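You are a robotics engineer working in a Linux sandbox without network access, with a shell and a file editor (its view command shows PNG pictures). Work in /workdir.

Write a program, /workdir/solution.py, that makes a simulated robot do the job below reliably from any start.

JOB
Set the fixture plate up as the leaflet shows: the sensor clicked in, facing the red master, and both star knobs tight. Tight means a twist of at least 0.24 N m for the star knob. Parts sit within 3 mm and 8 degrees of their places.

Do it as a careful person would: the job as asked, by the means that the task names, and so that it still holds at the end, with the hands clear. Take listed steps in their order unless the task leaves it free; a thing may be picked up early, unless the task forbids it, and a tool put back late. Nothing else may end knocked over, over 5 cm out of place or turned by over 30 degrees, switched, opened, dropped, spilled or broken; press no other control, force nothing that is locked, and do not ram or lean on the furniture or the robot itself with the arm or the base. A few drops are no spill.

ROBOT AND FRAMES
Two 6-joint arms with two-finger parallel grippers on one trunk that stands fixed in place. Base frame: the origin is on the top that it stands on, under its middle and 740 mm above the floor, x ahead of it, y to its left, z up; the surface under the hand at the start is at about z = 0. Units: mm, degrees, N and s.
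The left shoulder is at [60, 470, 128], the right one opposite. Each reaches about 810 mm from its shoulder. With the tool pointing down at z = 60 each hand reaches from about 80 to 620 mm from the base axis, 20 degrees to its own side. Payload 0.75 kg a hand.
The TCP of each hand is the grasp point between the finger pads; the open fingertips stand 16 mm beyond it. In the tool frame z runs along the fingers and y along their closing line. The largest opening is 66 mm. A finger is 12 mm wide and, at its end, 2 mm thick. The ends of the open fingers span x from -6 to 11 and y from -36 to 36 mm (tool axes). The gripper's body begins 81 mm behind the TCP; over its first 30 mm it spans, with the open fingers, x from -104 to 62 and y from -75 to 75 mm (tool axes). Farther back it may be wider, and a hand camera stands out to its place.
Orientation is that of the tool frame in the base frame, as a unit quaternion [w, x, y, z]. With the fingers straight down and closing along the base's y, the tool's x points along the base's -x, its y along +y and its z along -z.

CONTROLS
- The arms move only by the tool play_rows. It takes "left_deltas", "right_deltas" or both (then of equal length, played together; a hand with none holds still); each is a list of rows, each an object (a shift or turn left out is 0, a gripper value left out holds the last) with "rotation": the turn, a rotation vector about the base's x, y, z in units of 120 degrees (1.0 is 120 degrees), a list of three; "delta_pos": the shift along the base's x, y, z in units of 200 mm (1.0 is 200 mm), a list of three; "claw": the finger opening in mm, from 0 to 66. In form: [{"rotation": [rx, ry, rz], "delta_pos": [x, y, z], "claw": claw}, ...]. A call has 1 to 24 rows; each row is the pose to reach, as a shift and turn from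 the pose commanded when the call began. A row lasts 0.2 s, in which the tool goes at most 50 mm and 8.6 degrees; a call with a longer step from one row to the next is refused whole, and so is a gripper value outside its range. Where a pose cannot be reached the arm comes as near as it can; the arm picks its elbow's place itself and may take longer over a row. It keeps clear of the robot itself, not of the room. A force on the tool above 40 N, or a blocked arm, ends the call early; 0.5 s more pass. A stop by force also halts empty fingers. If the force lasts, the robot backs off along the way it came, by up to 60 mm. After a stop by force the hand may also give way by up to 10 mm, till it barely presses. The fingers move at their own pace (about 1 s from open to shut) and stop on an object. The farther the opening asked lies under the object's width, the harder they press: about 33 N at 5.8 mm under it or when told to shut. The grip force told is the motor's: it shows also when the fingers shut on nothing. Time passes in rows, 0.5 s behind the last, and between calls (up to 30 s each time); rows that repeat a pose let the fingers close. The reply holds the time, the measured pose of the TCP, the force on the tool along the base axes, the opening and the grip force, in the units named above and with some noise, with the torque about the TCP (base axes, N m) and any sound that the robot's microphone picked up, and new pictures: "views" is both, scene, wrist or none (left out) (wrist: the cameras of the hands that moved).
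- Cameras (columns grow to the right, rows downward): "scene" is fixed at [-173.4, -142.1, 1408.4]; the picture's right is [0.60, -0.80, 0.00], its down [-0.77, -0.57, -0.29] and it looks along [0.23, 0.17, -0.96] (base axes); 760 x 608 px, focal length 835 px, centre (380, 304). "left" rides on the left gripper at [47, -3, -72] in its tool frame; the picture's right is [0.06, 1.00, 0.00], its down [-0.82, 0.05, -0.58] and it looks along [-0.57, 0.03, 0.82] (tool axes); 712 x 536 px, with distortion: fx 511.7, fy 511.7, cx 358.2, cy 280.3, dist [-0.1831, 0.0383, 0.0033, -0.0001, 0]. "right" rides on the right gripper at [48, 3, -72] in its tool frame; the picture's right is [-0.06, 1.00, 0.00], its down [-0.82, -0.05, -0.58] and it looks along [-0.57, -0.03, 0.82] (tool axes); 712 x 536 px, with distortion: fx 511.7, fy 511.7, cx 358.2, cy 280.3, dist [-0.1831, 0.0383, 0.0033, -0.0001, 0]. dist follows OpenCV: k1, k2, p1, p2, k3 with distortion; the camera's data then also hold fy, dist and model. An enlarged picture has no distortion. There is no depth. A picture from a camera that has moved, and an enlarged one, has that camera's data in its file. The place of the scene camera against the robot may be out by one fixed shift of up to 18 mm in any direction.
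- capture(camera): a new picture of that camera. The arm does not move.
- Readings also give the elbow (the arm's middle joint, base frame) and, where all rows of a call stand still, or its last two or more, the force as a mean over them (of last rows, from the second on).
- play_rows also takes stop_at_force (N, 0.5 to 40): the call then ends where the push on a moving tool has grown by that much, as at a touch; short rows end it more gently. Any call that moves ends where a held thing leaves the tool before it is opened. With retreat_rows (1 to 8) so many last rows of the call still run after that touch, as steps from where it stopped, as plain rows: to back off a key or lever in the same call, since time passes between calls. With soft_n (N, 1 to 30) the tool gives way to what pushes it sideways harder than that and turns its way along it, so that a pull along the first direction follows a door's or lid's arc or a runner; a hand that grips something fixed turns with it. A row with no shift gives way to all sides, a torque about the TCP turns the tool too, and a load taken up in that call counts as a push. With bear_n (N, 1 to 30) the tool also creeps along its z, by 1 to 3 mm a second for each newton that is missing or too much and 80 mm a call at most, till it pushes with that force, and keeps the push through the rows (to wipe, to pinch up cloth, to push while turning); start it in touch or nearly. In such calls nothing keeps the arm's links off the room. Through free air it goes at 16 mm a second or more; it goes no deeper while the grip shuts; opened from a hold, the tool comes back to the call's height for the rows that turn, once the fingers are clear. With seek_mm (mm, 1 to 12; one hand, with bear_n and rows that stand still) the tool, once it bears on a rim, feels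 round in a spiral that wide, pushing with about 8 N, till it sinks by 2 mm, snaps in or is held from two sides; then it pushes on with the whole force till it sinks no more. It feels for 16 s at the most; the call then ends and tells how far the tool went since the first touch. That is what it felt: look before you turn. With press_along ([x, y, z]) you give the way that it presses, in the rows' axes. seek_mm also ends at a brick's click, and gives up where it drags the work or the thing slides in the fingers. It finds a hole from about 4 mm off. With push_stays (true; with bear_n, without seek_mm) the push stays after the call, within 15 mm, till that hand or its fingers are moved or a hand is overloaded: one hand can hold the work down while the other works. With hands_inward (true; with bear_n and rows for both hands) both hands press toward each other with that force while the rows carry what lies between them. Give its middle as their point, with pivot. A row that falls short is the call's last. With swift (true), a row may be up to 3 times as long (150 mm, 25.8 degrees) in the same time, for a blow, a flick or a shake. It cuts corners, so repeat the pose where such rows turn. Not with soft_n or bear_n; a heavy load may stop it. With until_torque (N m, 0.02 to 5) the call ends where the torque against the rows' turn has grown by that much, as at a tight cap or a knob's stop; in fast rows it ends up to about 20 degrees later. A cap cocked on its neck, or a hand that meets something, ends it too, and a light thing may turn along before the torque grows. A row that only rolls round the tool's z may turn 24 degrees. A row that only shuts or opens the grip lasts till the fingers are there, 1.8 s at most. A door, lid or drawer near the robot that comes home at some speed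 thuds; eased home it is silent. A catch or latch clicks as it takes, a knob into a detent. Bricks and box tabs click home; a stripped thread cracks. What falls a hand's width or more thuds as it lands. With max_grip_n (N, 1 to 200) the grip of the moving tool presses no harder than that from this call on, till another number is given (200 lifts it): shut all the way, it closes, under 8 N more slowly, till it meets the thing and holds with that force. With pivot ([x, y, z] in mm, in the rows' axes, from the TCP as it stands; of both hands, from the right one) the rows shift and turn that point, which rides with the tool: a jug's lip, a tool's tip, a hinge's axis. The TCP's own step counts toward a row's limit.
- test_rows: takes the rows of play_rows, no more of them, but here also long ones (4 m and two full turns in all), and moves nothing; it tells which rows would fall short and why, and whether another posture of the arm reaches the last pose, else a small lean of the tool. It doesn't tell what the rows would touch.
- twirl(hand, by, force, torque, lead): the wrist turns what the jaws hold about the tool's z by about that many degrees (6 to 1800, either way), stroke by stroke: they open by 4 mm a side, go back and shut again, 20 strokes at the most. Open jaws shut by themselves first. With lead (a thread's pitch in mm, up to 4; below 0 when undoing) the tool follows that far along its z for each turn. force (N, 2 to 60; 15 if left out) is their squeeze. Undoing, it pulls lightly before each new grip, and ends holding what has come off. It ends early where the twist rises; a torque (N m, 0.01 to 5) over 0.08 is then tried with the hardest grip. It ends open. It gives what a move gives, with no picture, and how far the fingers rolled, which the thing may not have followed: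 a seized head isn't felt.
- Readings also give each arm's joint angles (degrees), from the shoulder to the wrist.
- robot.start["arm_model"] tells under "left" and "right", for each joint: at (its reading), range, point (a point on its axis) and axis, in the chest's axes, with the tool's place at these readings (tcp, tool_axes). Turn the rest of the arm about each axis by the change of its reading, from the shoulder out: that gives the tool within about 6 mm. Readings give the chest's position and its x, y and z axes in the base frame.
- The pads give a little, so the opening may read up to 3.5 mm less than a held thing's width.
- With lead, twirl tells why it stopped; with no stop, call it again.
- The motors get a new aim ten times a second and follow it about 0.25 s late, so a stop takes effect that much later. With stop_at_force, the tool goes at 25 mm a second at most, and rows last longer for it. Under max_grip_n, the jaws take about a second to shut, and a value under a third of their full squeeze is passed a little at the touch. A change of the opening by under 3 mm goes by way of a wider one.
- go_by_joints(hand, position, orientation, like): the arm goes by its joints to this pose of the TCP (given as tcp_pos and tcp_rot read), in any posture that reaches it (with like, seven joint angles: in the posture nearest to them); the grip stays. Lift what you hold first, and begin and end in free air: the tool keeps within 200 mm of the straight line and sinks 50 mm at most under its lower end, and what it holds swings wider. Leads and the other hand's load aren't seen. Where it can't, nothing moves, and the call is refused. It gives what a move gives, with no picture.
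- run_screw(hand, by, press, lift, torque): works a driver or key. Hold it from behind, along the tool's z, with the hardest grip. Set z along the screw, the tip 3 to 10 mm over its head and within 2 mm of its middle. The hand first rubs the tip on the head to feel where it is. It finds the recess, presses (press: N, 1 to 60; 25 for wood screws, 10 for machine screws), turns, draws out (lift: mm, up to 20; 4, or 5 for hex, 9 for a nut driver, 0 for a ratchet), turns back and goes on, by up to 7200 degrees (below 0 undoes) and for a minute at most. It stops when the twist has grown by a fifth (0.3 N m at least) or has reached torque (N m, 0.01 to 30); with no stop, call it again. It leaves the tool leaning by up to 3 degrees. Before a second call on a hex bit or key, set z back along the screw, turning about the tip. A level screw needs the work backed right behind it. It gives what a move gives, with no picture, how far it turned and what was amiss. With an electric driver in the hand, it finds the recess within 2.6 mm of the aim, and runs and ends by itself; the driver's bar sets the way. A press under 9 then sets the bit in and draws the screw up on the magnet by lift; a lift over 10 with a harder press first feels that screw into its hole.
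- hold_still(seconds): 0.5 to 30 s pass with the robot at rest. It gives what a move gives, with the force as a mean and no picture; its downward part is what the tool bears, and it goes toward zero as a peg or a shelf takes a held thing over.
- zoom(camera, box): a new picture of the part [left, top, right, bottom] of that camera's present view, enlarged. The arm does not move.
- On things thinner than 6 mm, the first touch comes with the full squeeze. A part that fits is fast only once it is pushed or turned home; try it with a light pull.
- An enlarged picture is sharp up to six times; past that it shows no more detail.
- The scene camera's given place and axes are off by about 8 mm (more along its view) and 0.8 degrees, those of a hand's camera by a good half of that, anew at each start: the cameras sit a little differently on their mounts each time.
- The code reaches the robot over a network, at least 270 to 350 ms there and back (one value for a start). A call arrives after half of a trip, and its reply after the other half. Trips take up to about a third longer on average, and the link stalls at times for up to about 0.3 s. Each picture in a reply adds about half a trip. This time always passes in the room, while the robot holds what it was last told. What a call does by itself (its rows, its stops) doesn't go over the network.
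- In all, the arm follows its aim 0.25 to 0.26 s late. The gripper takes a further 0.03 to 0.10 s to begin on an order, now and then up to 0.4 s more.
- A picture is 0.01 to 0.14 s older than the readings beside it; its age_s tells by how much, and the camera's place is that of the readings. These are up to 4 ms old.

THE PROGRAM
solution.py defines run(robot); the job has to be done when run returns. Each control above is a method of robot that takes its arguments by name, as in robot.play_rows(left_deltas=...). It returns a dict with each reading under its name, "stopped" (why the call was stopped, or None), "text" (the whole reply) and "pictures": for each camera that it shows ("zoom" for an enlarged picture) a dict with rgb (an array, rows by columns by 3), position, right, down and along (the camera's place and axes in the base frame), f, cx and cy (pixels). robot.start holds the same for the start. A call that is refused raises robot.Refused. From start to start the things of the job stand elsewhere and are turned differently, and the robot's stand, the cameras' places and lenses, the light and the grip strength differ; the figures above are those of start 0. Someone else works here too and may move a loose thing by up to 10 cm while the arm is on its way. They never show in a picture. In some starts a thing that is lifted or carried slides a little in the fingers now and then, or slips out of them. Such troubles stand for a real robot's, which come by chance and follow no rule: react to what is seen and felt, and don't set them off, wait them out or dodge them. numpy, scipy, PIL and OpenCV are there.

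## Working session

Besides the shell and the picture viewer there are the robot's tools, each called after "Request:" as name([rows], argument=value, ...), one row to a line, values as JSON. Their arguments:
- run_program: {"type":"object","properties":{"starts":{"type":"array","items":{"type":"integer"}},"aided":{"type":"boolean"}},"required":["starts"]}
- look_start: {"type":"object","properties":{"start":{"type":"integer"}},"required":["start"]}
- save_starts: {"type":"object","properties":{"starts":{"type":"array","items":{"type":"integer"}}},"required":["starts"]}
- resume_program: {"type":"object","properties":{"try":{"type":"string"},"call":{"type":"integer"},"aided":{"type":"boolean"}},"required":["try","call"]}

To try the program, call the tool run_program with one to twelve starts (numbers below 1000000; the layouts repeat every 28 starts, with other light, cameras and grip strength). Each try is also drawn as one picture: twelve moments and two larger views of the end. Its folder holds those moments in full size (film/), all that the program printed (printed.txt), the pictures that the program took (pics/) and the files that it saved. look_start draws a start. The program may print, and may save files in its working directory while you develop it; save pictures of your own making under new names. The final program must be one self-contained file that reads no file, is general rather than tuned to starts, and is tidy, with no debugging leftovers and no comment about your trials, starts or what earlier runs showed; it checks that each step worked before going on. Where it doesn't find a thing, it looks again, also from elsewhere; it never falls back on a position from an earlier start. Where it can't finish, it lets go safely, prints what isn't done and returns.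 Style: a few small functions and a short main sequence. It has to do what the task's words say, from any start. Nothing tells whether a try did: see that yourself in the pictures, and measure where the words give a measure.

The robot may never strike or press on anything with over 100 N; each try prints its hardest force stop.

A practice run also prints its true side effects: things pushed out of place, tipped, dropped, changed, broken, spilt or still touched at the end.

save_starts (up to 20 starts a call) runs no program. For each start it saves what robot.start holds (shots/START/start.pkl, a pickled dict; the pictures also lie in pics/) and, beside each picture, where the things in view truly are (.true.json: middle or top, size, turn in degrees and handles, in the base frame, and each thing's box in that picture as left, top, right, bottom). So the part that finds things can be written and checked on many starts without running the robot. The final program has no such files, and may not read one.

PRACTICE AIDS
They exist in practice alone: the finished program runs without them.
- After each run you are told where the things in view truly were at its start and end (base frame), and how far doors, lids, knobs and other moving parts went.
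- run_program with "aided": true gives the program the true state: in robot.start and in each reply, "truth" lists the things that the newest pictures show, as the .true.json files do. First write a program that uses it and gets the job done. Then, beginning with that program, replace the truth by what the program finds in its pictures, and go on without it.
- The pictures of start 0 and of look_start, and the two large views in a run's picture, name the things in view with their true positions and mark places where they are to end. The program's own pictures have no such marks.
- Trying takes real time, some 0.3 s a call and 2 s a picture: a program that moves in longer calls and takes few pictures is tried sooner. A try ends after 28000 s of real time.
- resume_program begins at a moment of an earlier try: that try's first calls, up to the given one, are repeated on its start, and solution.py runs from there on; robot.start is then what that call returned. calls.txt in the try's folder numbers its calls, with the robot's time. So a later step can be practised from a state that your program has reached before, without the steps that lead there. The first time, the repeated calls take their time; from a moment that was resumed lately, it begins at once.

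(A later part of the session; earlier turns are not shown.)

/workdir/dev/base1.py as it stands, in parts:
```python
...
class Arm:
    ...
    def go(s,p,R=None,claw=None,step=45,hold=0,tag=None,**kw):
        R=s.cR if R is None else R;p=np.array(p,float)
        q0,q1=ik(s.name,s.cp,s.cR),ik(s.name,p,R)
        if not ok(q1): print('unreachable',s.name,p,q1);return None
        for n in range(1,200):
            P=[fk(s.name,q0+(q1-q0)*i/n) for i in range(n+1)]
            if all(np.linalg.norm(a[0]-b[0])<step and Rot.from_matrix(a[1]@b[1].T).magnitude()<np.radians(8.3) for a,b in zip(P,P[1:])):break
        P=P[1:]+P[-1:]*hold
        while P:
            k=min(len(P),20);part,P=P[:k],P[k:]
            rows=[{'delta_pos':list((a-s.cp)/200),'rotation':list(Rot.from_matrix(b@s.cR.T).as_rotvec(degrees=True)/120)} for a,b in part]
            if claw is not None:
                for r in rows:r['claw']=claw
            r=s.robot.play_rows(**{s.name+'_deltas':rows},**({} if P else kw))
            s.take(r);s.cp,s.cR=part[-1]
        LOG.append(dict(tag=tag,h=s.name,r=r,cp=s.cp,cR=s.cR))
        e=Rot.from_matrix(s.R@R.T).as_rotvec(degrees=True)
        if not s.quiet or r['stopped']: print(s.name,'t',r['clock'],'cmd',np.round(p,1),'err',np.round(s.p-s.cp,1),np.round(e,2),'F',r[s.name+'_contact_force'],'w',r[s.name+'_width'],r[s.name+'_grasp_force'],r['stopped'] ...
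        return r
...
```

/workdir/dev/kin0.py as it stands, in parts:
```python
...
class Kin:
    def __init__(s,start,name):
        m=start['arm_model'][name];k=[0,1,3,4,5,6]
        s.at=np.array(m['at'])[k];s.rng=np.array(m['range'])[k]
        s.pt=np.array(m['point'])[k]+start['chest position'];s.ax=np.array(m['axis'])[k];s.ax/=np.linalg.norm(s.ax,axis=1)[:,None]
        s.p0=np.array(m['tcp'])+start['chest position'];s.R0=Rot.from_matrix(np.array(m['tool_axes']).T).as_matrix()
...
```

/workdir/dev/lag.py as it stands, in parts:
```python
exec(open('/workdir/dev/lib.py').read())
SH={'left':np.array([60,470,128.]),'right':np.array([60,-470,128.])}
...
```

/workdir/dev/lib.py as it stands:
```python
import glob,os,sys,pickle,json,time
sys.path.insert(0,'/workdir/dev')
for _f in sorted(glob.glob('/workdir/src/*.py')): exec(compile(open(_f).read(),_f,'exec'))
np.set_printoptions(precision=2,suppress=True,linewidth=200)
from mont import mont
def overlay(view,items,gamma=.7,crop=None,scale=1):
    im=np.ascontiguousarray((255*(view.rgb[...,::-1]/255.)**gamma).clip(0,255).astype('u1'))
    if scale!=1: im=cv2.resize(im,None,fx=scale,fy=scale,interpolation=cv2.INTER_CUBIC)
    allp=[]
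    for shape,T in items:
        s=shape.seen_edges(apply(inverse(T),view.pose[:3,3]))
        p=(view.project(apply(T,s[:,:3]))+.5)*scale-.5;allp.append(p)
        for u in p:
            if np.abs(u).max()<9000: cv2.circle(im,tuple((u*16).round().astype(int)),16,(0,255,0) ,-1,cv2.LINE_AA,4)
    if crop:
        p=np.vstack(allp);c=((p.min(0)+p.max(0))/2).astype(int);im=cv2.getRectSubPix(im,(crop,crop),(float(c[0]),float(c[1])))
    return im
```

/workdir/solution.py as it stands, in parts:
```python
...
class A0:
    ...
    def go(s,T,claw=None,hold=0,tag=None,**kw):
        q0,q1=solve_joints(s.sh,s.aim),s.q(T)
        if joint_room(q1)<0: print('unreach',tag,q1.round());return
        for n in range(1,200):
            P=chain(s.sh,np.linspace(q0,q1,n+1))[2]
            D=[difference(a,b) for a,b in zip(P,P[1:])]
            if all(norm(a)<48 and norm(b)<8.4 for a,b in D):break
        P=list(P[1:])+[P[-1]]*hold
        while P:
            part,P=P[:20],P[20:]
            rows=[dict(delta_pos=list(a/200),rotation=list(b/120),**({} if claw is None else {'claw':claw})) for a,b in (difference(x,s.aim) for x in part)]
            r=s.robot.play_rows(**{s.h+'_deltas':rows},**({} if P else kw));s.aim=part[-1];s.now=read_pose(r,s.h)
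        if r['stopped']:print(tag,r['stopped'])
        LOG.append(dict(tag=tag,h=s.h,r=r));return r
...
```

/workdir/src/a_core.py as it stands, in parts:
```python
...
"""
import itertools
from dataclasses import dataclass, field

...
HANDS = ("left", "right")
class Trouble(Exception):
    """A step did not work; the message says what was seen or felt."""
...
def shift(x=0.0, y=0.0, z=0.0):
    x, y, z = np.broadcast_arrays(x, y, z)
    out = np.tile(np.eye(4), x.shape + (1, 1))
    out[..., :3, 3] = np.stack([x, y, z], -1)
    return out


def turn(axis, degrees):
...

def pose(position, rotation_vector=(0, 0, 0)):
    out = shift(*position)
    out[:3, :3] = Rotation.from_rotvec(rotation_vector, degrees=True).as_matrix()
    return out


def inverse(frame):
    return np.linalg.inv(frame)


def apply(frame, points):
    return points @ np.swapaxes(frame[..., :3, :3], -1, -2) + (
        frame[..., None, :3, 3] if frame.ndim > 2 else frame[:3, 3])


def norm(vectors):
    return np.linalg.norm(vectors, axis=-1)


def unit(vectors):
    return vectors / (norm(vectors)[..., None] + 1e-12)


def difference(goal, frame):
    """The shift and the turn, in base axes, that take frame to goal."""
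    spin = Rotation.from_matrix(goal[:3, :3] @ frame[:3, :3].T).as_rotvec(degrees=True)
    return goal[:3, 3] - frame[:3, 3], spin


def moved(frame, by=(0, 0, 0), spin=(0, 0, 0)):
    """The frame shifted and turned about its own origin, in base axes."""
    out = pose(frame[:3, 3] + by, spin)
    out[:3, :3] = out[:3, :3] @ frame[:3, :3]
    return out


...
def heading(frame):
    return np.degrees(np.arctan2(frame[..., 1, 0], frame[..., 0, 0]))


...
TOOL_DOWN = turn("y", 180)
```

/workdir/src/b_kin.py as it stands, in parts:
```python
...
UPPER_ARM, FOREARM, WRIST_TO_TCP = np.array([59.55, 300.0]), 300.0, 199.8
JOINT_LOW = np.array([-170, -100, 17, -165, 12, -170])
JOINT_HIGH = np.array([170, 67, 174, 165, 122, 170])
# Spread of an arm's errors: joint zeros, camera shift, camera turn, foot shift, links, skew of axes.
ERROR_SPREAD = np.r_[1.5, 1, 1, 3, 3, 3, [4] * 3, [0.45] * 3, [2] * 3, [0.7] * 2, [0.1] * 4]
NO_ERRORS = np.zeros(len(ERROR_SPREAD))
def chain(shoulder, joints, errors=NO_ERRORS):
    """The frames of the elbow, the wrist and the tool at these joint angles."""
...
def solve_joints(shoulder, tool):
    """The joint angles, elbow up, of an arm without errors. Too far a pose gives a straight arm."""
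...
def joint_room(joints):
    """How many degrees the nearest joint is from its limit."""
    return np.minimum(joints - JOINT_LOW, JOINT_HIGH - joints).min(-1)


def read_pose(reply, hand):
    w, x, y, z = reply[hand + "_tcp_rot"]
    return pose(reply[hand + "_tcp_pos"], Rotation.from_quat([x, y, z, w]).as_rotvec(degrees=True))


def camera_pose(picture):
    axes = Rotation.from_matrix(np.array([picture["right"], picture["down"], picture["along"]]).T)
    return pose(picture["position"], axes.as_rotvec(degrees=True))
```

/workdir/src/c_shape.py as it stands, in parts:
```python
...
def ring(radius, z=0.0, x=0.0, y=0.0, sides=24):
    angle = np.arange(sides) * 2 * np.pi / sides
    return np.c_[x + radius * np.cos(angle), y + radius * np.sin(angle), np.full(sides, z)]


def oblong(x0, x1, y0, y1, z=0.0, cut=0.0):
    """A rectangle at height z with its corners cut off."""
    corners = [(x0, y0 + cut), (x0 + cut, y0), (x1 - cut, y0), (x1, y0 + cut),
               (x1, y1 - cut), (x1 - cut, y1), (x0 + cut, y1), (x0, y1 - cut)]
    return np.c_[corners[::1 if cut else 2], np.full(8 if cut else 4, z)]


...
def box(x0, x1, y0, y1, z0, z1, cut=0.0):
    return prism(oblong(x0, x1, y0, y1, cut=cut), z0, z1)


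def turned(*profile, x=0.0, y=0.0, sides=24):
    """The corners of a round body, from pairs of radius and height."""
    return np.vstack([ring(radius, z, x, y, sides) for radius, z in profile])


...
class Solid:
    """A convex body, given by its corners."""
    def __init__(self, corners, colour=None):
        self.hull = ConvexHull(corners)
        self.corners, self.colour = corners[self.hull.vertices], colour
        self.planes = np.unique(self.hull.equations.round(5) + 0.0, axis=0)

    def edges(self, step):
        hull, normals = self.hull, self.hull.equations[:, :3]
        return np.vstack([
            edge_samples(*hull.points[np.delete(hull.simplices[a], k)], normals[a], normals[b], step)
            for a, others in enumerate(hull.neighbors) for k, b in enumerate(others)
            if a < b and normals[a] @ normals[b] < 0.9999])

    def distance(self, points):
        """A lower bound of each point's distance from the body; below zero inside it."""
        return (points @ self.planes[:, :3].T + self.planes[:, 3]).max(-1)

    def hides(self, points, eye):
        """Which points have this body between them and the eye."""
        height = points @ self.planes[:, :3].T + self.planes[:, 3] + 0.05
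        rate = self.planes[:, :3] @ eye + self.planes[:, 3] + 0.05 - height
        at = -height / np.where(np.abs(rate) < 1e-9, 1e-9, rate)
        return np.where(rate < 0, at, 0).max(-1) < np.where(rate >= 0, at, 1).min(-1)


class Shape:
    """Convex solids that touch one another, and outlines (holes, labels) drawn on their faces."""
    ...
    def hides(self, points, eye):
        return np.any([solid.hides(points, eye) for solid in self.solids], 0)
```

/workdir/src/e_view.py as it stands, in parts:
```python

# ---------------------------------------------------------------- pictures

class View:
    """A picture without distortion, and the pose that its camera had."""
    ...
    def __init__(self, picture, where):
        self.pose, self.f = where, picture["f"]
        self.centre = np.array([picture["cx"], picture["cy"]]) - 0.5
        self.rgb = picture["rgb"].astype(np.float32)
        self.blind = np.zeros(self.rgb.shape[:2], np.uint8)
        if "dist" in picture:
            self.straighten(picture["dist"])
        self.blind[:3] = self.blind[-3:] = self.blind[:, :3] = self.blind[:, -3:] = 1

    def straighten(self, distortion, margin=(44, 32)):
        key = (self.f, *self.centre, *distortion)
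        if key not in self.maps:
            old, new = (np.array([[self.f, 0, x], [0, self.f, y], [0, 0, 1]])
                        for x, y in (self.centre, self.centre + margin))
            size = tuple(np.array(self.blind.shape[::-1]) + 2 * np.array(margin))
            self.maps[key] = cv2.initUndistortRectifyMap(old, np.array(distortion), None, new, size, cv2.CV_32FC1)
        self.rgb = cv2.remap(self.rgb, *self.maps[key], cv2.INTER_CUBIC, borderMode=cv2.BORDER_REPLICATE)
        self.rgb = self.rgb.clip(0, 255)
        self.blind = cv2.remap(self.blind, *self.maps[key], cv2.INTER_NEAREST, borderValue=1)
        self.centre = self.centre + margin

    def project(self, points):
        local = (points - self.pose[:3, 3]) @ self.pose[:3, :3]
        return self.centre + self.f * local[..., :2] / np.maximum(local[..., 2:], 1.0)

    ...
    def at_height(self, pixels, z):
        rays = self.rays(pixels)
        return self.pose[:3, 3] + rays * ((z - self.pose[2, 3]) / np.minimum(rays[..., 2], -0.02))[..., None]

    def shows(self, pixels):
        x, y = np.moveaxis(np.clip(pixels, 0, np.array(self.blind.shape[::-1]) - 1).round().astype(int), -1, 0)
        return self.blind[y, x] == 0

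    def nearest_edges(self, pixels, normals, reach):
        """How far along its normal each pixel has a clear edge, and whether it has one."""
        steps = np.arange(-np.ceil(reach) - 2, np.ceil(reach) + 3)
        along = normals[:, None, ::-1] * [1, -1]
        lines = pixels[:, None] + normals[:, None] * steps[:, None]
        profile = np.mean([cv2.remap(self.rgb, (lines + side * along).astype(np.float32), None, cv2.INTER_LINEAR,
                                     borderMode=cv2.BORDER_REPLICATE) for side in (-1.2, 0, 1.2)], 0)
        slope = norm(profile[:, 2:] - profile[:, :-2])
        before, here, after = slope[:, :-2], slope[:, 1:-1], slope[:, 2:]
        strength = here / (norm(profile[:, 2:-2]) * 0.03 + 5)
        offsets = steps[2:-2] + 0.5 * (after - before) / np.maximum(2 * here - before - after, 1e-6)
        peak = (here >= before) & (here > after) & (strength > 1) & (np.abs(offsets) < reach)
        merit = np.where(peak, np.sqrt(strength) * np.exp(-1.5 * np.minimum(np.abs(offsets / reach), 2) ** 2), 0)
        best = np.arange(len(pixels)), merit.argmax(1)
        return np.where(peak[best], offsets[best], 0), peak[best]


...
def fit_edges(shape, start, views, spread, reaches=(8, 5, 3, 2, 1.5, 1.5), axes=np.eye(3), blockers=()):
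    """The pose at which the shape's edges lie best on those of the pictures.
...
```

View /workdir/tmp/a.png

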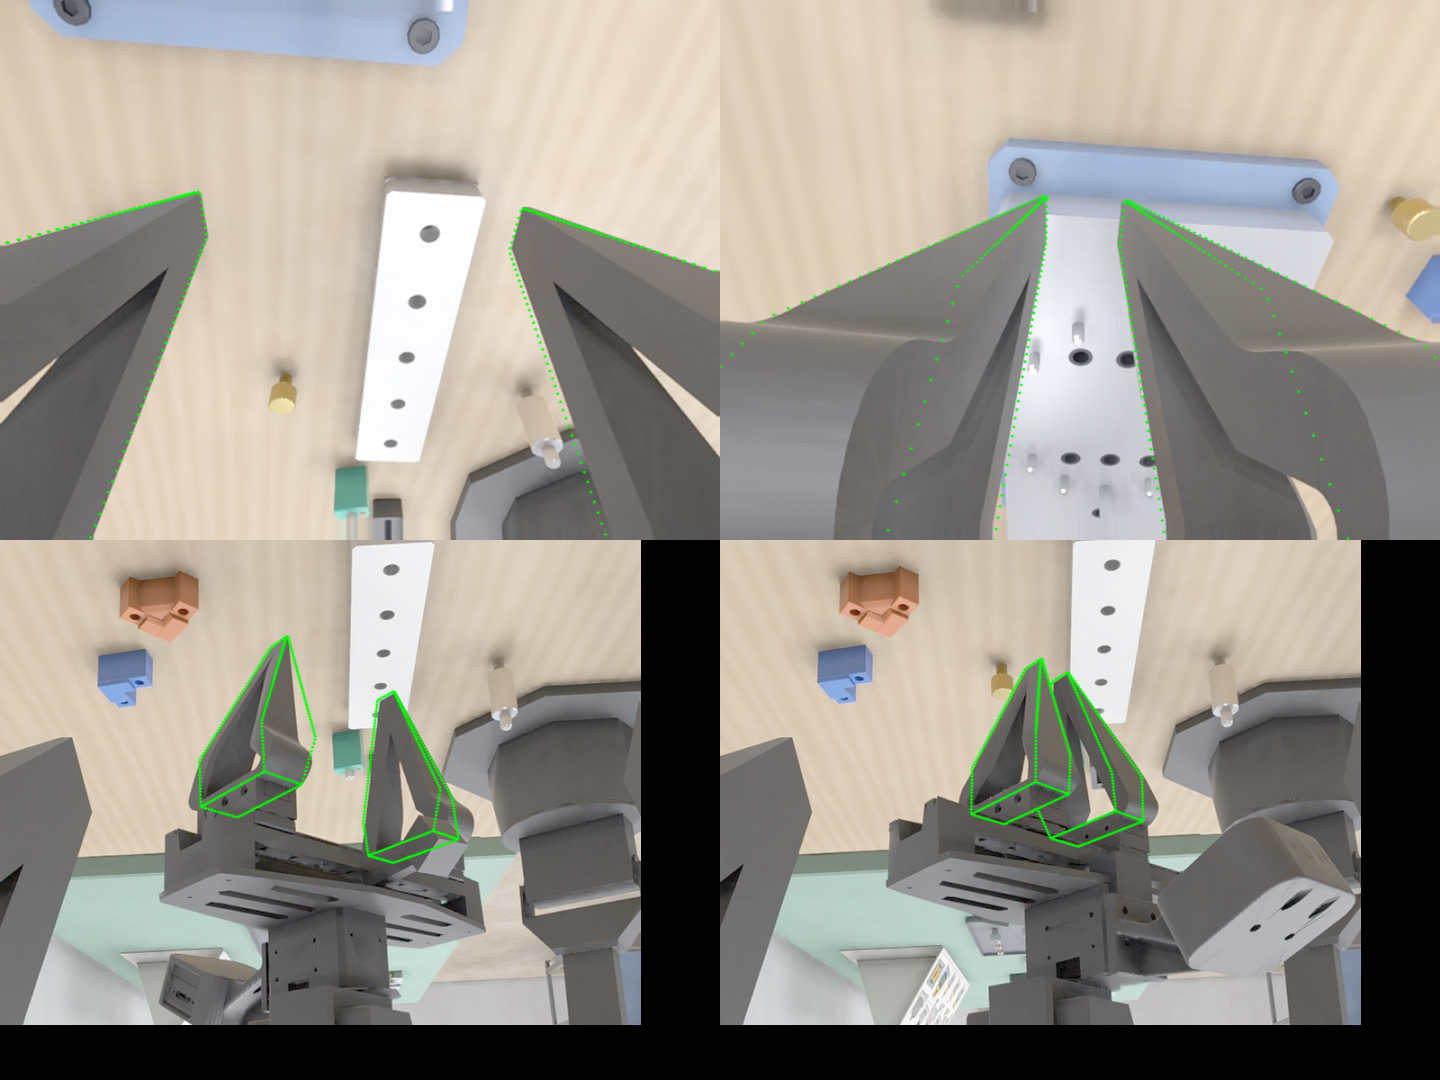

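```bash
cd /workdir; python3 - <<'EOF'
import re
s=open('src/c_shape.py').read()
s=s.replace('''        self.planes = np.unique(self.hull.equations.round(5) + 0.0, axis=0)
''','''        self.planes = np.unique(self.hull.equations.round(5) + 0.0, axis=0)
        self.middle = (corners.min(0) + corners.max(0)) / 2
        self.radius = norm(corners - self.middle).max()
        self.frame = np.vstack([self.corners, self.edges(max(3.0, self.radius / 12))[:, :3]])
''')
s+='''

def gap(shape, poses, other, at, cap=25.0):
    """The room, up to cap, between a shape at each of these poses and another shape."""
    there = inverse(at) @ poses
    room = np.full(len(poses), cap)
    if norm(apply(there, shape.middle[None]) - other.middle).min() > shape.radius + other.radius + cap:
        return room
    back = inverse(there)
    for mine, theirs in itertools.product(shape.solids, other.solids):
        near = np.maximum(theirs.distance(apply(there, mine.middle[None]))[:, 0] - mine.radius,
                          mine.distance(apply(back, theirs.middle[None]))[:, 0] - theirs.radius) < room
        if near.any():
            room[near] = np.min([room[near], theirs.distance(apply(there[near], mine.frame)).min(1),
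                                 mine.distance(apply(back[near], theirs.frame)).min(1)], 0)
    return room
'''
open('src/c_shape.py','w').write(s)
s=open('src/a_core.py').read()
s=s.replace("import itertools\n","import functools\nimport itertools\n")
open('src/a_core.py','w').write(s)
s=open('src/b_kin.py').read()
s=s.replace("[-170, -100, 17, -165, 12, -170]","[-170, -95, 32, -160, 15, -168]").replace("[170, 67, 174, 165, 122, 170]","[170, 65, 165, 160, 120, 168]")
open('src/b_kin.py','w').write(s)
s=open('src/e_view.py').read()
s=s.replace('picture["rgb"].astype(np.float32)','np.ascontiguousarray(picture["rgb"], np.uint8)').replace("        self.rgb = self.rgb.clip(0, 255)\n","")
s=s.replace('''    def nearest_edges(''','''    def outline(self, shape, where):
        """The shape's silhouette as a mask."""
        mask = np.zeros_like(self.blind)
        for solid in shape.solids:
            points = apply(where, solid.frame)
            points = points[(points - self.pose[:3, 3]) @ self.pose[:3, 2] > 10]
            if len(points) > 2:
                pixels = self.project(points).clip(-20000, 20000).round().astype(np.int32)
                cv2.fillConvexPoly(mask, cv2.convexHull(pixels), 1)
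        return mask

    def nearest_edges(''')
open('src/e_view.py','w').write(s)
EOF
cat > src/d_models.py <<'EOF'


# ---------------------------------------------------------------- the robot and the plate

@functools.lru_cache(maxsize=None)
def fingers(opening):
    one = np.vstack([oblong(-2, 8.5, 0, 1.5, 16), oblong(-21, 27, 4.5, 25, -38), oblong(-27, 27, 4.5, 25, -48),
                     oblong(-21, 21, 5, 25, -75)]) + [0, opening / 2, 0]
    return Shape([Solid(one), Solid(one * [1, -1, 1])], step=10)


GRIPPER_BODY = Shape([Solid(box(-33, 33, -77, 77, -103, -70)), Solid(box(33, 63, -14, 14, -98, -70)),
                      Solid(box(-106, -33, -26, 26, -142, -84)), Solid(box(-33, 33, -42, 42, -235, -103))], step=50)
ARM_FOOT = Shape([Solid(turned((112, 0), (112, 22), sides=12)), Solid(turned((80, 22), (80, 170), sides=12)),
                  Solid(box(-215, -80, -65, 65, 0, 80))], step=50)
TRUNK = Shape([Solid(turned((47, 0), (47, 50), sides=12)), Solid(turned((30, 50), (30, 800), sides=12))], step=50)
# Where things may stand, as long as the table has not been looked over.
UNSEEN = Shape([Solid(box(-100, 900, -900, 900, 0, 95)),
                Solid(np.vstack([oblong(400, 900, -500, 500), oblong(600, 900, -500, 500, 290)]))], step=500)

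PLATE_TOP, DOWEL_HEIGHT, STUD_HEIGHT = 32.0, 11.0, 52.0
BUSHINGS = np.array([(x, y, 0.0) for x in (-24, 0, 24) for y in (42, -42)] + [(0, 102, 0), (0, -102, 0)])
DOWELS = [(a * x, b * y) for x, y in ((26.5, 62), (47, 41.5)) for a in (1, -1) for b in (1, -1)] + [(62, 19), (62, -19)]
PLATE = Shape(
    [Solid(box(-64, 78, -120, 120, -17, 0, 4)), Solid(box(-70, 82, -138, 138, -PLATE_TOP, -17, 8))]
    + [Solid(turned((4, 0), (4, STUD_HEIGHT - 1.2), (2.8, STUD_HEIGHT), y=y, sides=12)) for y in (72, -72)]
    + [Solid(turned((3, 0), (3, DOWEL_HEIGHT - 1.4), (1.6, DOWEL_HEIGHT), x=x, y=y, sides=8)) for x, y in DOWELS],
    [ring(6.1, 0, x, y) for x, y, _ in BUSHINGS], step=5)
EOF
cat > src/f_arm.py <<'EOF'


# ---------------------------------------------------------------- arms

OPEN = 66


class Arm:
    """One arm. It reads its poses with errors; the poses that go in and out of here are true ones."""

    def __init__(self, robot, hand):
        start = robot.start
        self.robot, self.hand = robot, hand
        self.shoulder = np.add(start["chest position"], start["arm_model"][hand]["point"][1])
        self.mount = inverse(read_pose(start, hand)) @ camera_pose(start["pictures"][hand])
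        self.errors = NO_ERRORS
        self.load = None
        self.take(start)

    def take(self, reply):
        self.reply, self.read = reply, read_pose(reply, self.hand)
        self.joints = solve_joints(self.shoulder, self.read)
        self.width = reply[self.hand + "_width"]
        self.force = np.array(reply[self.hand + "_contact_force"])
        return reply

    @property
    def tool(self):
        return chain(self.shoulder, self.joints, self.errors)[2]

    def camera(self, joints, errors):
        return chain(self.shoulder, joints, errors)[2] @ moved(self.mount, errors[6:9], errors[9:12])

    def joints_for(self, tool):
        aim = tool
        for _ in range(5):
            joints = solve_joints(self.shoulder, aim)
            aim = aim @ inverse(chain(self.shoulder, joints, self.errors)[2]) @ tool
        return joints

    def reaches(self, tool):
        return joint_room(self.joints_for(tool)) > 0

    def play(self, poses, claw=None, **options):
        """Plays one row for each pose. They count from where the hand is, so its lag is made up for."""
        rows = []
        for aim in chain(self.shoulder, self.joints_for(np.array(poses)))[2]:
            by, spin = difference(aim, self.read)
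            rows.append({"delta_pos": (by / 200).tolist(), "rotation": (spin / 120).tolist()})
        if claw is not None:
            rows[0]["claw"] = float(claw)
        return self.take(self.robot.play_rows(**{self.hand + "_deltas": rows}, **options))

    def line(self, goal, step=40.0):
        by, spin = difference(goal, self.tool)
        count = int(max(norm(by) / step, norm(spin) / 7)) + 1
        return [moved(self.tool, by * share, spin * share) for share in np.arange(1, count + 1) / count]

    def follow(self, path, claw=None):
        """Goes along a path of closely spaced poses."""
        while len(path):
            rows, last = [], self.tool
            while len(path) and len(rows) < 24:
                steps = [difference(there, last) for there in path[:12]]
                near = [norm(by) < 46 and norm(spin) < 8 for by, spin in steps] + [False]
                count = near.index(False)
                last = path[count - 1] if count else moved(last, steps[0][0] / 2, steps[0][1] / 2)
                rows.append(last)
                path = path[count:]
            if self.play(rows, claw)["stopped"]:
                raise Trouble(f"the {self.hand} arm was stopped on its way: {self.reply['stopped']}")

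    def look(self):
        """A picture from the hand's camera with the arm at rest."""
        picture = self.play([self.tool], views="wrist")["pictures"][self.hand]
        joints = solve_joints(self.shoulder, camera_pose(picture) @ inverse(self.mount))
        view = View(picture, self.camera(joints, self.errors))
        view.arm, view.joints, view.opening = self, joints, self.width
        return view


def place_view(view):
    """Gives a view its camera's pose by the arm's errors, and masks the fingers in it."""
    arm = view.arm
    view.pose = arm.camera(view.joints, arm.errors)
    tool = chain(arm.shoulder, view.joints, arm.errors)[2]
    view.blind = view.border | cv2.dilate(view.outline(fingers(round(view.opening)), tool), np.ones((9, 9)))
    return view
EOF
python3 - <<'EOF'
s=open('/workdir/src/e_view.py').read()
s=s.replace("        self.blind[:3] = self.blind[-3:] = self.blind[:, :3] = self.blind[:, -3:] = 1\n","        self.blind[:3] = self.blind[-3:] = self.blind[:, :3] = self.blind[:, -3:] = 1\n        self.border = self.blind\n")
open('/workdir/src/e_view.py','w').write(s)
EOF
cat > src/g_room.py <<'EOF'


# ---------------------------------------------------------------- getting about

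class Room:
    """What stands on the table, and the ways that the arms can take between those things."""

    def __init__(self, robot):
        self.arms = [Arm(robot, hand) for hand in HANDS]
        self.robot_parts = [(TRUNK, np.eye(4))] + [(ARM_FOOT, shift(*arm.shoulder[:2])) for arm in self.arms]
        self.fixed = [(UNSEEN, np.eye(4))]
        self.plate = None
        self.parts = []
        self.working = None
        self.random = np.random.default_rng(0)

    def obstacles(self, without=()):
        return self.robot_parts + self.fixed + [(part.kind.shape, part.pose) for part in self.parts
                                                if part not in without and part.pose is not None]

    def space(self, shape, poses, without=()):
        """The room that a shape has at each of these poses; the table does not count."""
        return np.min([gap(shape, poses, *other) for other in self.obstacles(without)], 0)

    def hand_space(self, tools, opening, without=()):
        """The room for the hand at each of these poses. Its body needs more than its fingers."""
        body = np.minimum(self.space(GRIPPER_BODY, tools), apply(tools, GRIPPER_BODY.corners)[..., 2].min(1))
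        return np.minimum(body - 5, self.space(fingers(round(opening)), tools, without))

    def path_space(self, arm, path, opening):
        if joint_room(arm.joints_for(path)).min() < -12:
            return -np.inf
        room = np.minimum(self.hand_space(path, opening), path[:, 2, 3] - 20)
        if arm.load:
            room = np.minimum(room, self.space(arm.load.kind.shape, path @ arm.load.in_hand))
        progress = np.cumsum(np.r_[0, norm(np.diff(path[:, :3, 3], axis=0))])
        from_ends = np.minimum(progress, progress[-1] - progress)
        needed = np.minimum(min(room[0], room[-1], 18) - 2 + 0.2 * from_ends, 18)
        return (room - needed).min()

    def paths(self, arm, goal):
        """Ways to the goal, the most direct first: straight or round the shoulder, and ever higher."""
        ends = np.array([arm.joints, arm.joints_for(goal)])
        count = int(max(np.abs(ends[1] - ends[0]).max() / 2, norm(goal[:3, 3] - arm.tool[:3, 3]) / 12)) + 8
        share = np.linspace(0, 1, count)[:, None]
        for lift, pull in ((0, None), (0, 0), (50, None), (50, 80), (110, 80), (110, 180), (180, 150)):
            moving = np.clip(1.3 * share - 0.15, 0, 1) if lift else share
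            path = chain(arm.shoulder, ends[0] + moving * (ends[1] - ends[0]), arm.errors)[2]
            straight = arm.tool[:3, 3] + moving * (goal[:3, 3] - arm.tool[:3, 3])
            if pull is None:
                path[:, :2, 3] = straight[:, :2]
            else:
                path[:, :2, 3] -= pull * np.sin(np.pi * moving) * unit(path[:, :2, 3] - arm.shoulder[:2])
            path[:, 2, 3] = straight[:, 2] + lift * np.minimum(1, 6 * np.minimum(share, 1 - share))[:, 0]
            yield path

    def travel(self, arm, goal, claw=None):
        """Takes the hand through free air to the goal; the other arm makes way first."""
        if self.working not in (None, arm):
            self.park(self.working)
        for path in self.paths(arm, goal):
            if self.path_space(arm, path, max(arm.width, claw or 0)) > 0:
                self.working = arm
                return arm.follow(path[1:], claw)
        raise Trouble(f"the {arm.hand} arm has no free way to {goal[:3, 3].round()}")

    def park(self, arm):
        side = np.sign(arm.shoulder[1])
        self.working = arm
        self.travel(arm, shift(arm.shoulder[0] + 290, arm.shoulder[1] + 30 * side, 230) @ TOOL_DOWN)
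        self.working = None

    def viewpoints(self, arm, targets, distances, count=600, steepest=40):
        """Random free poses from which the arm's camera sees one of the targets above its fingers."""
        draw = self.random.uniform
        axes = (turn("z", draw(-180, 180, count)) @ turn("y", 47 - draw(0, steepest, count))
                @ turn("x", draw(-20, 20, count)) @ TOOL_DOWN)
        back = arm.mount[:3, 3] + np.outer(draw(*distances, count), unit(arm.mount[:3, :3] @ [0, -0.22, 1]))
        tools = shift(*self.random.choice(targets, count).T) @ axes @ shift(*-back.T)
        tools = tools[joint_room(arm.joints_for(tools)) > 4]
        return tools[self.hand_space(tools, OPEN) > 15] if len(tools) else tools

    def look_from(self, arm, tool):
        self.travel(arm, tool, OPEN)
        return place_view(arm.look())


def travel_order(arm, tools):
    """The poses in an order that keeps the joints' way short."""
    joints, here, left = arm.joints_for(np.array(tools)), arm.joints, list(range(len(tools)))
    while left:
        nearest = min(left, key=lambda i: np.abs(joints[i] - here).max())
        left.remove(nearest)
        here = joints[nearest]
        yield tools[nearest]
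EOF
cat > src/h_calibrate.py <<'EOF'


# ---------------------------------------------------------------- calibration on the plate

LANDMARKS = np.vstack([BUSHINGS, oblong(-64, 78, -120, 120), [(0, 72, STUD_HEIGHT), (0, -72, STUD_HEIGHT)]])


def dark_spots(view):
    """The middles of dark, round spots on a light ground."""
    grey = cv2.cvtColor(view.rgb, cv2.COLOR_RGB2GRAY)
    ground = cv2.morphologyEx(grey, cv2.MORPH_CLOSE, np.ones((55, 55)))
    mask = ((grey < 0.5 * ground) & (ground > 60)).astype(np.uint8)
    spots = []
    for contour in cv2.findContours(mask, cv2.RETR_LIST, cv2.CHAIN_APPROX_NONE)[0]:
        if 20 < len(contour) < 220:
            middle, (short, long), _ = cv2.fitEllipse(contour)
            size = long * norm(view.at_height(middle, PLATE_TOP) - view.pose[:3, 3]) / view.f
            if (9 < size < 17 and short > 0.5 * long
                    and abs(cv2.contourArea(contour) / (np.pi * short * long / 4) - 1) < 0.08):
                spots.append(middle)
    return np.array(spots).reshape(-1, 2)


def match_bushings(view, spots):
    """The best way to lay the pattern of bushings on the spots, as pairs of plate points and pixels."""
    seen, pattern = view.at_height(spots, PLATE_TOP) @ [1, 1j, 0], BUSHINGS @ [1, 1j, 0]
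    best = (4.0, None)
    for (i, j), (k, m) in itertools.product(itertools.permutations(range(len(seen)), 2),
                                            itertools.combinations(range(len(pattern)), 2)):
        scale = (pattern[k] - pattern[m]) / (seen[i] - seen[j] + 1e-9)
        if abs(abs(scale) - 1) < 0.2:
            misses = np.abs((pattern[k] + scale * (seen - seen[i]))[:, None] - pattern)
            hit = misses.min(0) < 7
            merit = (1 - misses.min(0)[hit] / 14).sum()
            if merit > best[0]:
                best = (merit, (BUSHINGS[hit], spots[misses.argmin(0)[hit]], -np.angle(scale, deg=True)))
    return best[1]


def find_plate(view):
    """The plate's pose as this view has it, or None."""
    match = match_bushings(view, dark_spots(view))
    if not match:
        return None
    points, pixels, angle = match
    start = shift(*view.at_height(pixels, PLATE_TOP).mean(0)) @ turn("z", angle) @ shift(*-points.mean(0))
    change = least_squares(lambda x: np.r_[(view.project(apply(moved(start, x[:3], x[3:]), points)) - pixels).ravel(),
                                           x / 10], np.zeros(6), loss="soft_l1").x
    start = moved(start, change[:3], change[3:])
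    fit = max((fit_edges(PLATE, start @ turn("z", half), [view], [3, 3, 5, 2, 2, 1], (4, 3, 2, 1.5, 1.5))
               for half in (0, 180)), key=lambda fit: fit.score)
    return fit.pose if fit.score > 0.4 else None


class Calibration:
    """Finds the arms' errors and the plate's pose from pictures of the plate."""

    def __init__(self, room):
        self.room, self.sightings, self.guess = room, [], None

    def add(self, view):
        plate = find_plate(view)
        if plate is None:
            return False
        points = apply(plate, LANDMARKS)
        local = apply(inverse(view.pose), points)
        self.sightings.append((view.arm, view.joints, local[:, :2] / local[:, 2:], view.shows(view.project(points))))
        if self.guess is None:
            self.guess = np.r_[plate[:2, 3], heading(plate), NO_ERRORS, NO_ERRORS]
        self.solve()
        return True

    def misses(self, x):
        plate, errors = shift(x[0], x[1], PLATE_TOP) @ turn("z", x[2]), np.split(x[3:], 2)
        out = [error / ERROR_SPREAD for error in errors]
        for arm, error in zip(self.room.arms, errors):
            own = [sighting[1:] for sighting in self.sightings if sighting[0] is arm]
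            if own:
                joints, seen, shown = map(np.array, zip(*own))
                local = apply(inverse(arm.camera(joints, error)) @ plate, LANDMARKS)
                out.append(1000 * (local[..., :2] / local[..., 2:] - seen)[shown].ravel())
        return np.concatenate(out)

    def solve(self):
        result = least_squares(self.misses, self.guess, loss="soft_l1", f_scale=2.0, max_nfev=40)
        self.guess = x = result.x
        self.room.plate = shift(x[0], x[1], PLATE_TOP) @ turn("z", x[2])
        for arm, error in zip(self.room.arms, np.split(x[3:], 2)):
            arm.errors = error

    def count(self, arm):
        return sum(sighting[0] is arm for sighting in self.sightings)


def spread_out(arm, tools, count):
    """So many of the poses, with joint angles as unlike as can be."""
    joints = arm.joints_for(tools) / [15, 20, 30, 20, 20, 80]
    chosen = [norm(joints - joints.mean(0)).argmax()]
    while len(chosen) < count:
        chosen.append(norm(joints[:, None] - joints[chosen]).min(1).argmax())
    return tools[chosen]


def calibrate(room):
    """Looks for the plate, and then at it from all sides with each hand. Gives the pictures taken."""
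    calibration, views = Calibration(room), []

    def sight(arm, tool):
        views.append(room.look_from(arm, tool))
        calibration.add(views[-1])

    for arm in room.arms:
        room.park(arm)
    for arm in room.arms:
        for across in (0, 130, -130, 60, -60, 260, -260):
            if not calibration.count(arm):
                target = room.plate[:3, 3] if room.plate is not None else [300, across, PLATE_TOP]
                tools = room.viewpoints(arm, [target], (300, 380))
                if len(tools):
                    sight(arm, next(travel_order(arm, tools)))
        for _ in range(3):
            if 0 < calibration.count(arm) < 10:
                tools = room.viewpoints(arm, apply(room.plate, BUSHINGS / 4), (200, 320), 2500, 50)
                for tool in travel_order(arm, spread_out(arm, tools, 12 - calibration.count(arm))):
                    sight(arm, tool)
        if calibration.count(arm) < 8:
            raise Trouble(f"the {arm.hand} camera did not see the plate often enough")
    room.calibration = calibration
    return [place_view(view) for view in views]
EOF
cat > src/i_survey.py <<'EOF'


# ---------------------------------------------------------------- looking over the table

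def table_cells(room):
    """Points all over the part of the table that the arms can reach."""
    cells = np.mgrid[-40:620:30, -660:661:30, 10:11].reshape(3, -1).T.astype(float)
    keep = np.min([norm(cells - arm.shoulder) for arm in room.arms], 0) < 640
    for shape, at in room.robot_parts:
        keep &= np.min([solid.distance(apply(inverse(at), cells)) for solid in shape.solids], 0) > 0
    return cells[keep]


def coverage(room, view, cameras, cells):
    """Which cells each of these camera poses would show well, judging by a view from the same camera."""
    local = apply(inverse(cameras), cells)
    pixels = view.centre + view.f * local[..., :2] / np.maximum(local[..., 2:], 1)
    way = cameras[:, None, :3, 3] - cells
    good = (norm(way) < 480) & (unit(way)[..., 2] > 0.68)
    for margin in ((30, 0), (-30, 0), (0, 30), (0, -30)):
        good &= view.shows(pixels + margin)
    for row, camera in zip(good, cameras):
        for shape, at in room.robot_parts:
            if row.any():
                row[row] = ~shape.hides(apply(inverse(at), cells[row]), apply(inverse(at), camera[:3, 3]))
    return good


def survey(room, views, cells, looks=2):
    """Takes more pictures until each cell shows in so many of the views."""
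    wanted = np.maximum(looks - np.sum([coverage(room, view, view.pose[None], cells)[0] for view in views], 0), 0)
    arms = sorted(room.arms, key=lambda arm: arm is not room.working)
    options = []
    for arm in arms:
        tools = room.viewpoints(arm, cells, (300, 420), 2000, 35)
        sample = next(view for view in views if view.arm is arm)
        options += zip(itertools.repeat(arm), tools, coverage(room, sample, tools @ arm.mount, cells))
    chosen = []
    while len(chosen) < 30:
        arm, tool, shown = options.pop(int(np.argmax([option[2] @ wanted ** 2 for option in options])))
        if shown @ wanted ** 2 < 8:
            break
        chosen.append((arm, tool))
        wanted = np.maximum(wanted - shown, 0)
    return [room.look_from(arm, tool) for arm in arms
            for tool in travel_order(arm, [tool for owner, tool in chosen if owner is arm] or np.zeros((0, 4, 4)))]
EOF
cat > dev/build.sh <<'EOF'
#!/bin/bash
cd /workdir; cat src/*.py "$@" > solution.py; python3 -c "import solution"
EOF
chmod +x dev/build.sh
cat > dev/r_survey.py <<'EOF'

import pickle,time
def dump(room,views,name='views.pkl'):
    pickle.dump(dict(plate=room.plate,errors=[a.errors for a in room.arms],start={k:v for k,v in room.arms[0].robot.start.items()},
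      views=[dict(jpg=cv2.imencode('.png',v.rgb)[1],hand=v.arm.hand,joints=v.joints,opening=v.opening,f=v.f,centre=v.centre,border=cv2.imencode('.png',v.border)[1]) for v in views]),open(name,'wb'))
def run(robot):
    np.set_printoptions(precision=1,suppress=True,linewidth=200)
    room=Room(robot);t=time.process_time()
    views=calibrate(room);c=room.calibration
    m=c.misses(c.guess)[42:]
    print('cal',len(views),len(c.sightings),'rms',np.sqrt(np.mean(m**2)).round(2),c.guess[:3],round(time.process_time()-t))
    more=survey(room,views,table_cells(room));print('survey',len(more),round(time.process_time()-t))
    dump(room,views+more)
EOF
dev/build.sh dev/r_survey.py
cat > dev/fake.py <<'EOF'
exec(open('/workdir/dev/lib.py').read())
class Fake:
    def __init__(s,start): s.start=start
def load(run):
    D=pickle.load(open(f'/workdir/runs/{run}/views.pkl','rb'));room=Room(Fake(D['start']));room.plate=D['plate']
    for a,e in zip(room.arms,D['errors']):a.errors=e
    V=[]
    for d in D['views']:
        v=View(dict(rgb=cv2.imdecode(d['jpg'],1),f=d['f'],cx=d['centre'][0]+.5,cy=d['centre'][1]+.5),None);v.border=cv2.imdecode(d['border'],0)
        v.arm=room.arms[HANDS.index(d['hand'])];v.joints=d['joints'];v.opening=d['opening'];V.append(place_view(v))
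    return room,V
EOF
python3 - <<'EOF'
exec(open('/workdir/dev/fake.py').read())
room=Room(Fake(pickle.load(open('/workdir/shots/0/start.pkl','rb'))))
for tgt in([300,0,32],[330,-150,32],[330,120,32]):
  for arm in room.arms:
    t=time.time();T=room.viewpoints(arm,[tgt],(200,320),2500,50);print(len(T),len(room.viewpoints(arm,[tgt],(300,380))),round(time.time()-t,1))
arm=room.arms[0];T=spread_out(arm,room.viewpoints(arm,[[300,0,32]],(200,320),2500,50),11)
for t in travel_order(arm,T):
    t0=time.time();print(arm.joints_for(t).round(),t[:3,3].round(),[round(room.path_space(arm,p,66)) if room.path_space(arm,p,66)>-999 else None for p in room.paths(arm,t)],round(time.time()-t0,2));arm.joints=arm.joints_for(t)
L=pickle.load(open('/workdir/runs/007_start0/log.pkl','rb'))
ok=[]
for e in L[::4]:
    if e['tag']!='plate':continue
    c=e['r']['pictures'][e['h']];v=View(c,camera_pose(c));t0=time.time();p=find_plate(v);ok.append((len(dark_spots(v)),None if p is None else int(heading(p)),round(time.time()-t0,1)))
print(ok)
EOF
```

```text
1006 155 0.2
1017 146 0.2
171 38 0.1
1719 297 0.3
1676 294 0.3
254 56 0.2
[-61.  29.  47.  -1. 107.  16.] [290.  52. 231.] [2, 2, 2, 2, None, None, None] 0.18
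[-75.  18.  82.  27.  72.  66.] [265.  31. 171.] [2, 2, 2, 2, None, None, None] 0.14
[-86.  41.  36.  41. 111.  74.] [220. -14. 228.] [-4, 2, None, None, None, None, None] 0.1
[-76.  -3. 118.  46.  30. 131.] [237.  56. 173.] [-17, -3, None, None, None, None, None] 0.13
[-61.  -7. 111.   1.  34. 160.] [279.  80. 207.] [2, 2, 2, 2, 2, 2, 2] 0.17
[-51.  15.  73. -12.  72. 158.] [348.  53. 228.] [2, 2, 2, 2, 2, 2, None] 0.15
[-40.  43.  39. -43. 106. -84.] [366.  42. 203.] [2, 2, None, 2, None, None, None] 0.18
[ -36.   15.   89.  -49.   69. -109.] [354.  81. 192.] [2, 2, 2, 2, None, None, None] 0.13
[ -55.   -0.  119.  -43.   22. -114.] [279.  65. 146.] [2, 2, 2, 2, 2, 2, 2] 0.17
[ -66.   -5.  111.    2.   33. -161.] [251.  59. 198.] [2, 2, 2, 2, 2, 2, 2] 0.19
[ -73.   21.   77.   14.   66. -153.] [255.  -9. 157.] [2, 2, 2, 2, 2, 2, 2] 0.17
[(5, -2, 0.3), (8, -3, 0.2), (9, -2, 0.2), (8, -3, 0.2), (11, -3, 0.2), (5, -2, 0.2), (6, -2, 0.2), (7, -2, 0.2), (6, None, 0.0), (7, -2, 0.2), (7, -1, 0.2), (11, -1, 0.2), (7, 0, 0.2), (11, 0, 0.2), (12, 0, 0.2), (9, -1, 0.2), (8, 0, 0.2), (7, 0, 0.2), (6, 0, 0.2), (9, 0, 0.2), (7, -1, 0.2)]
```

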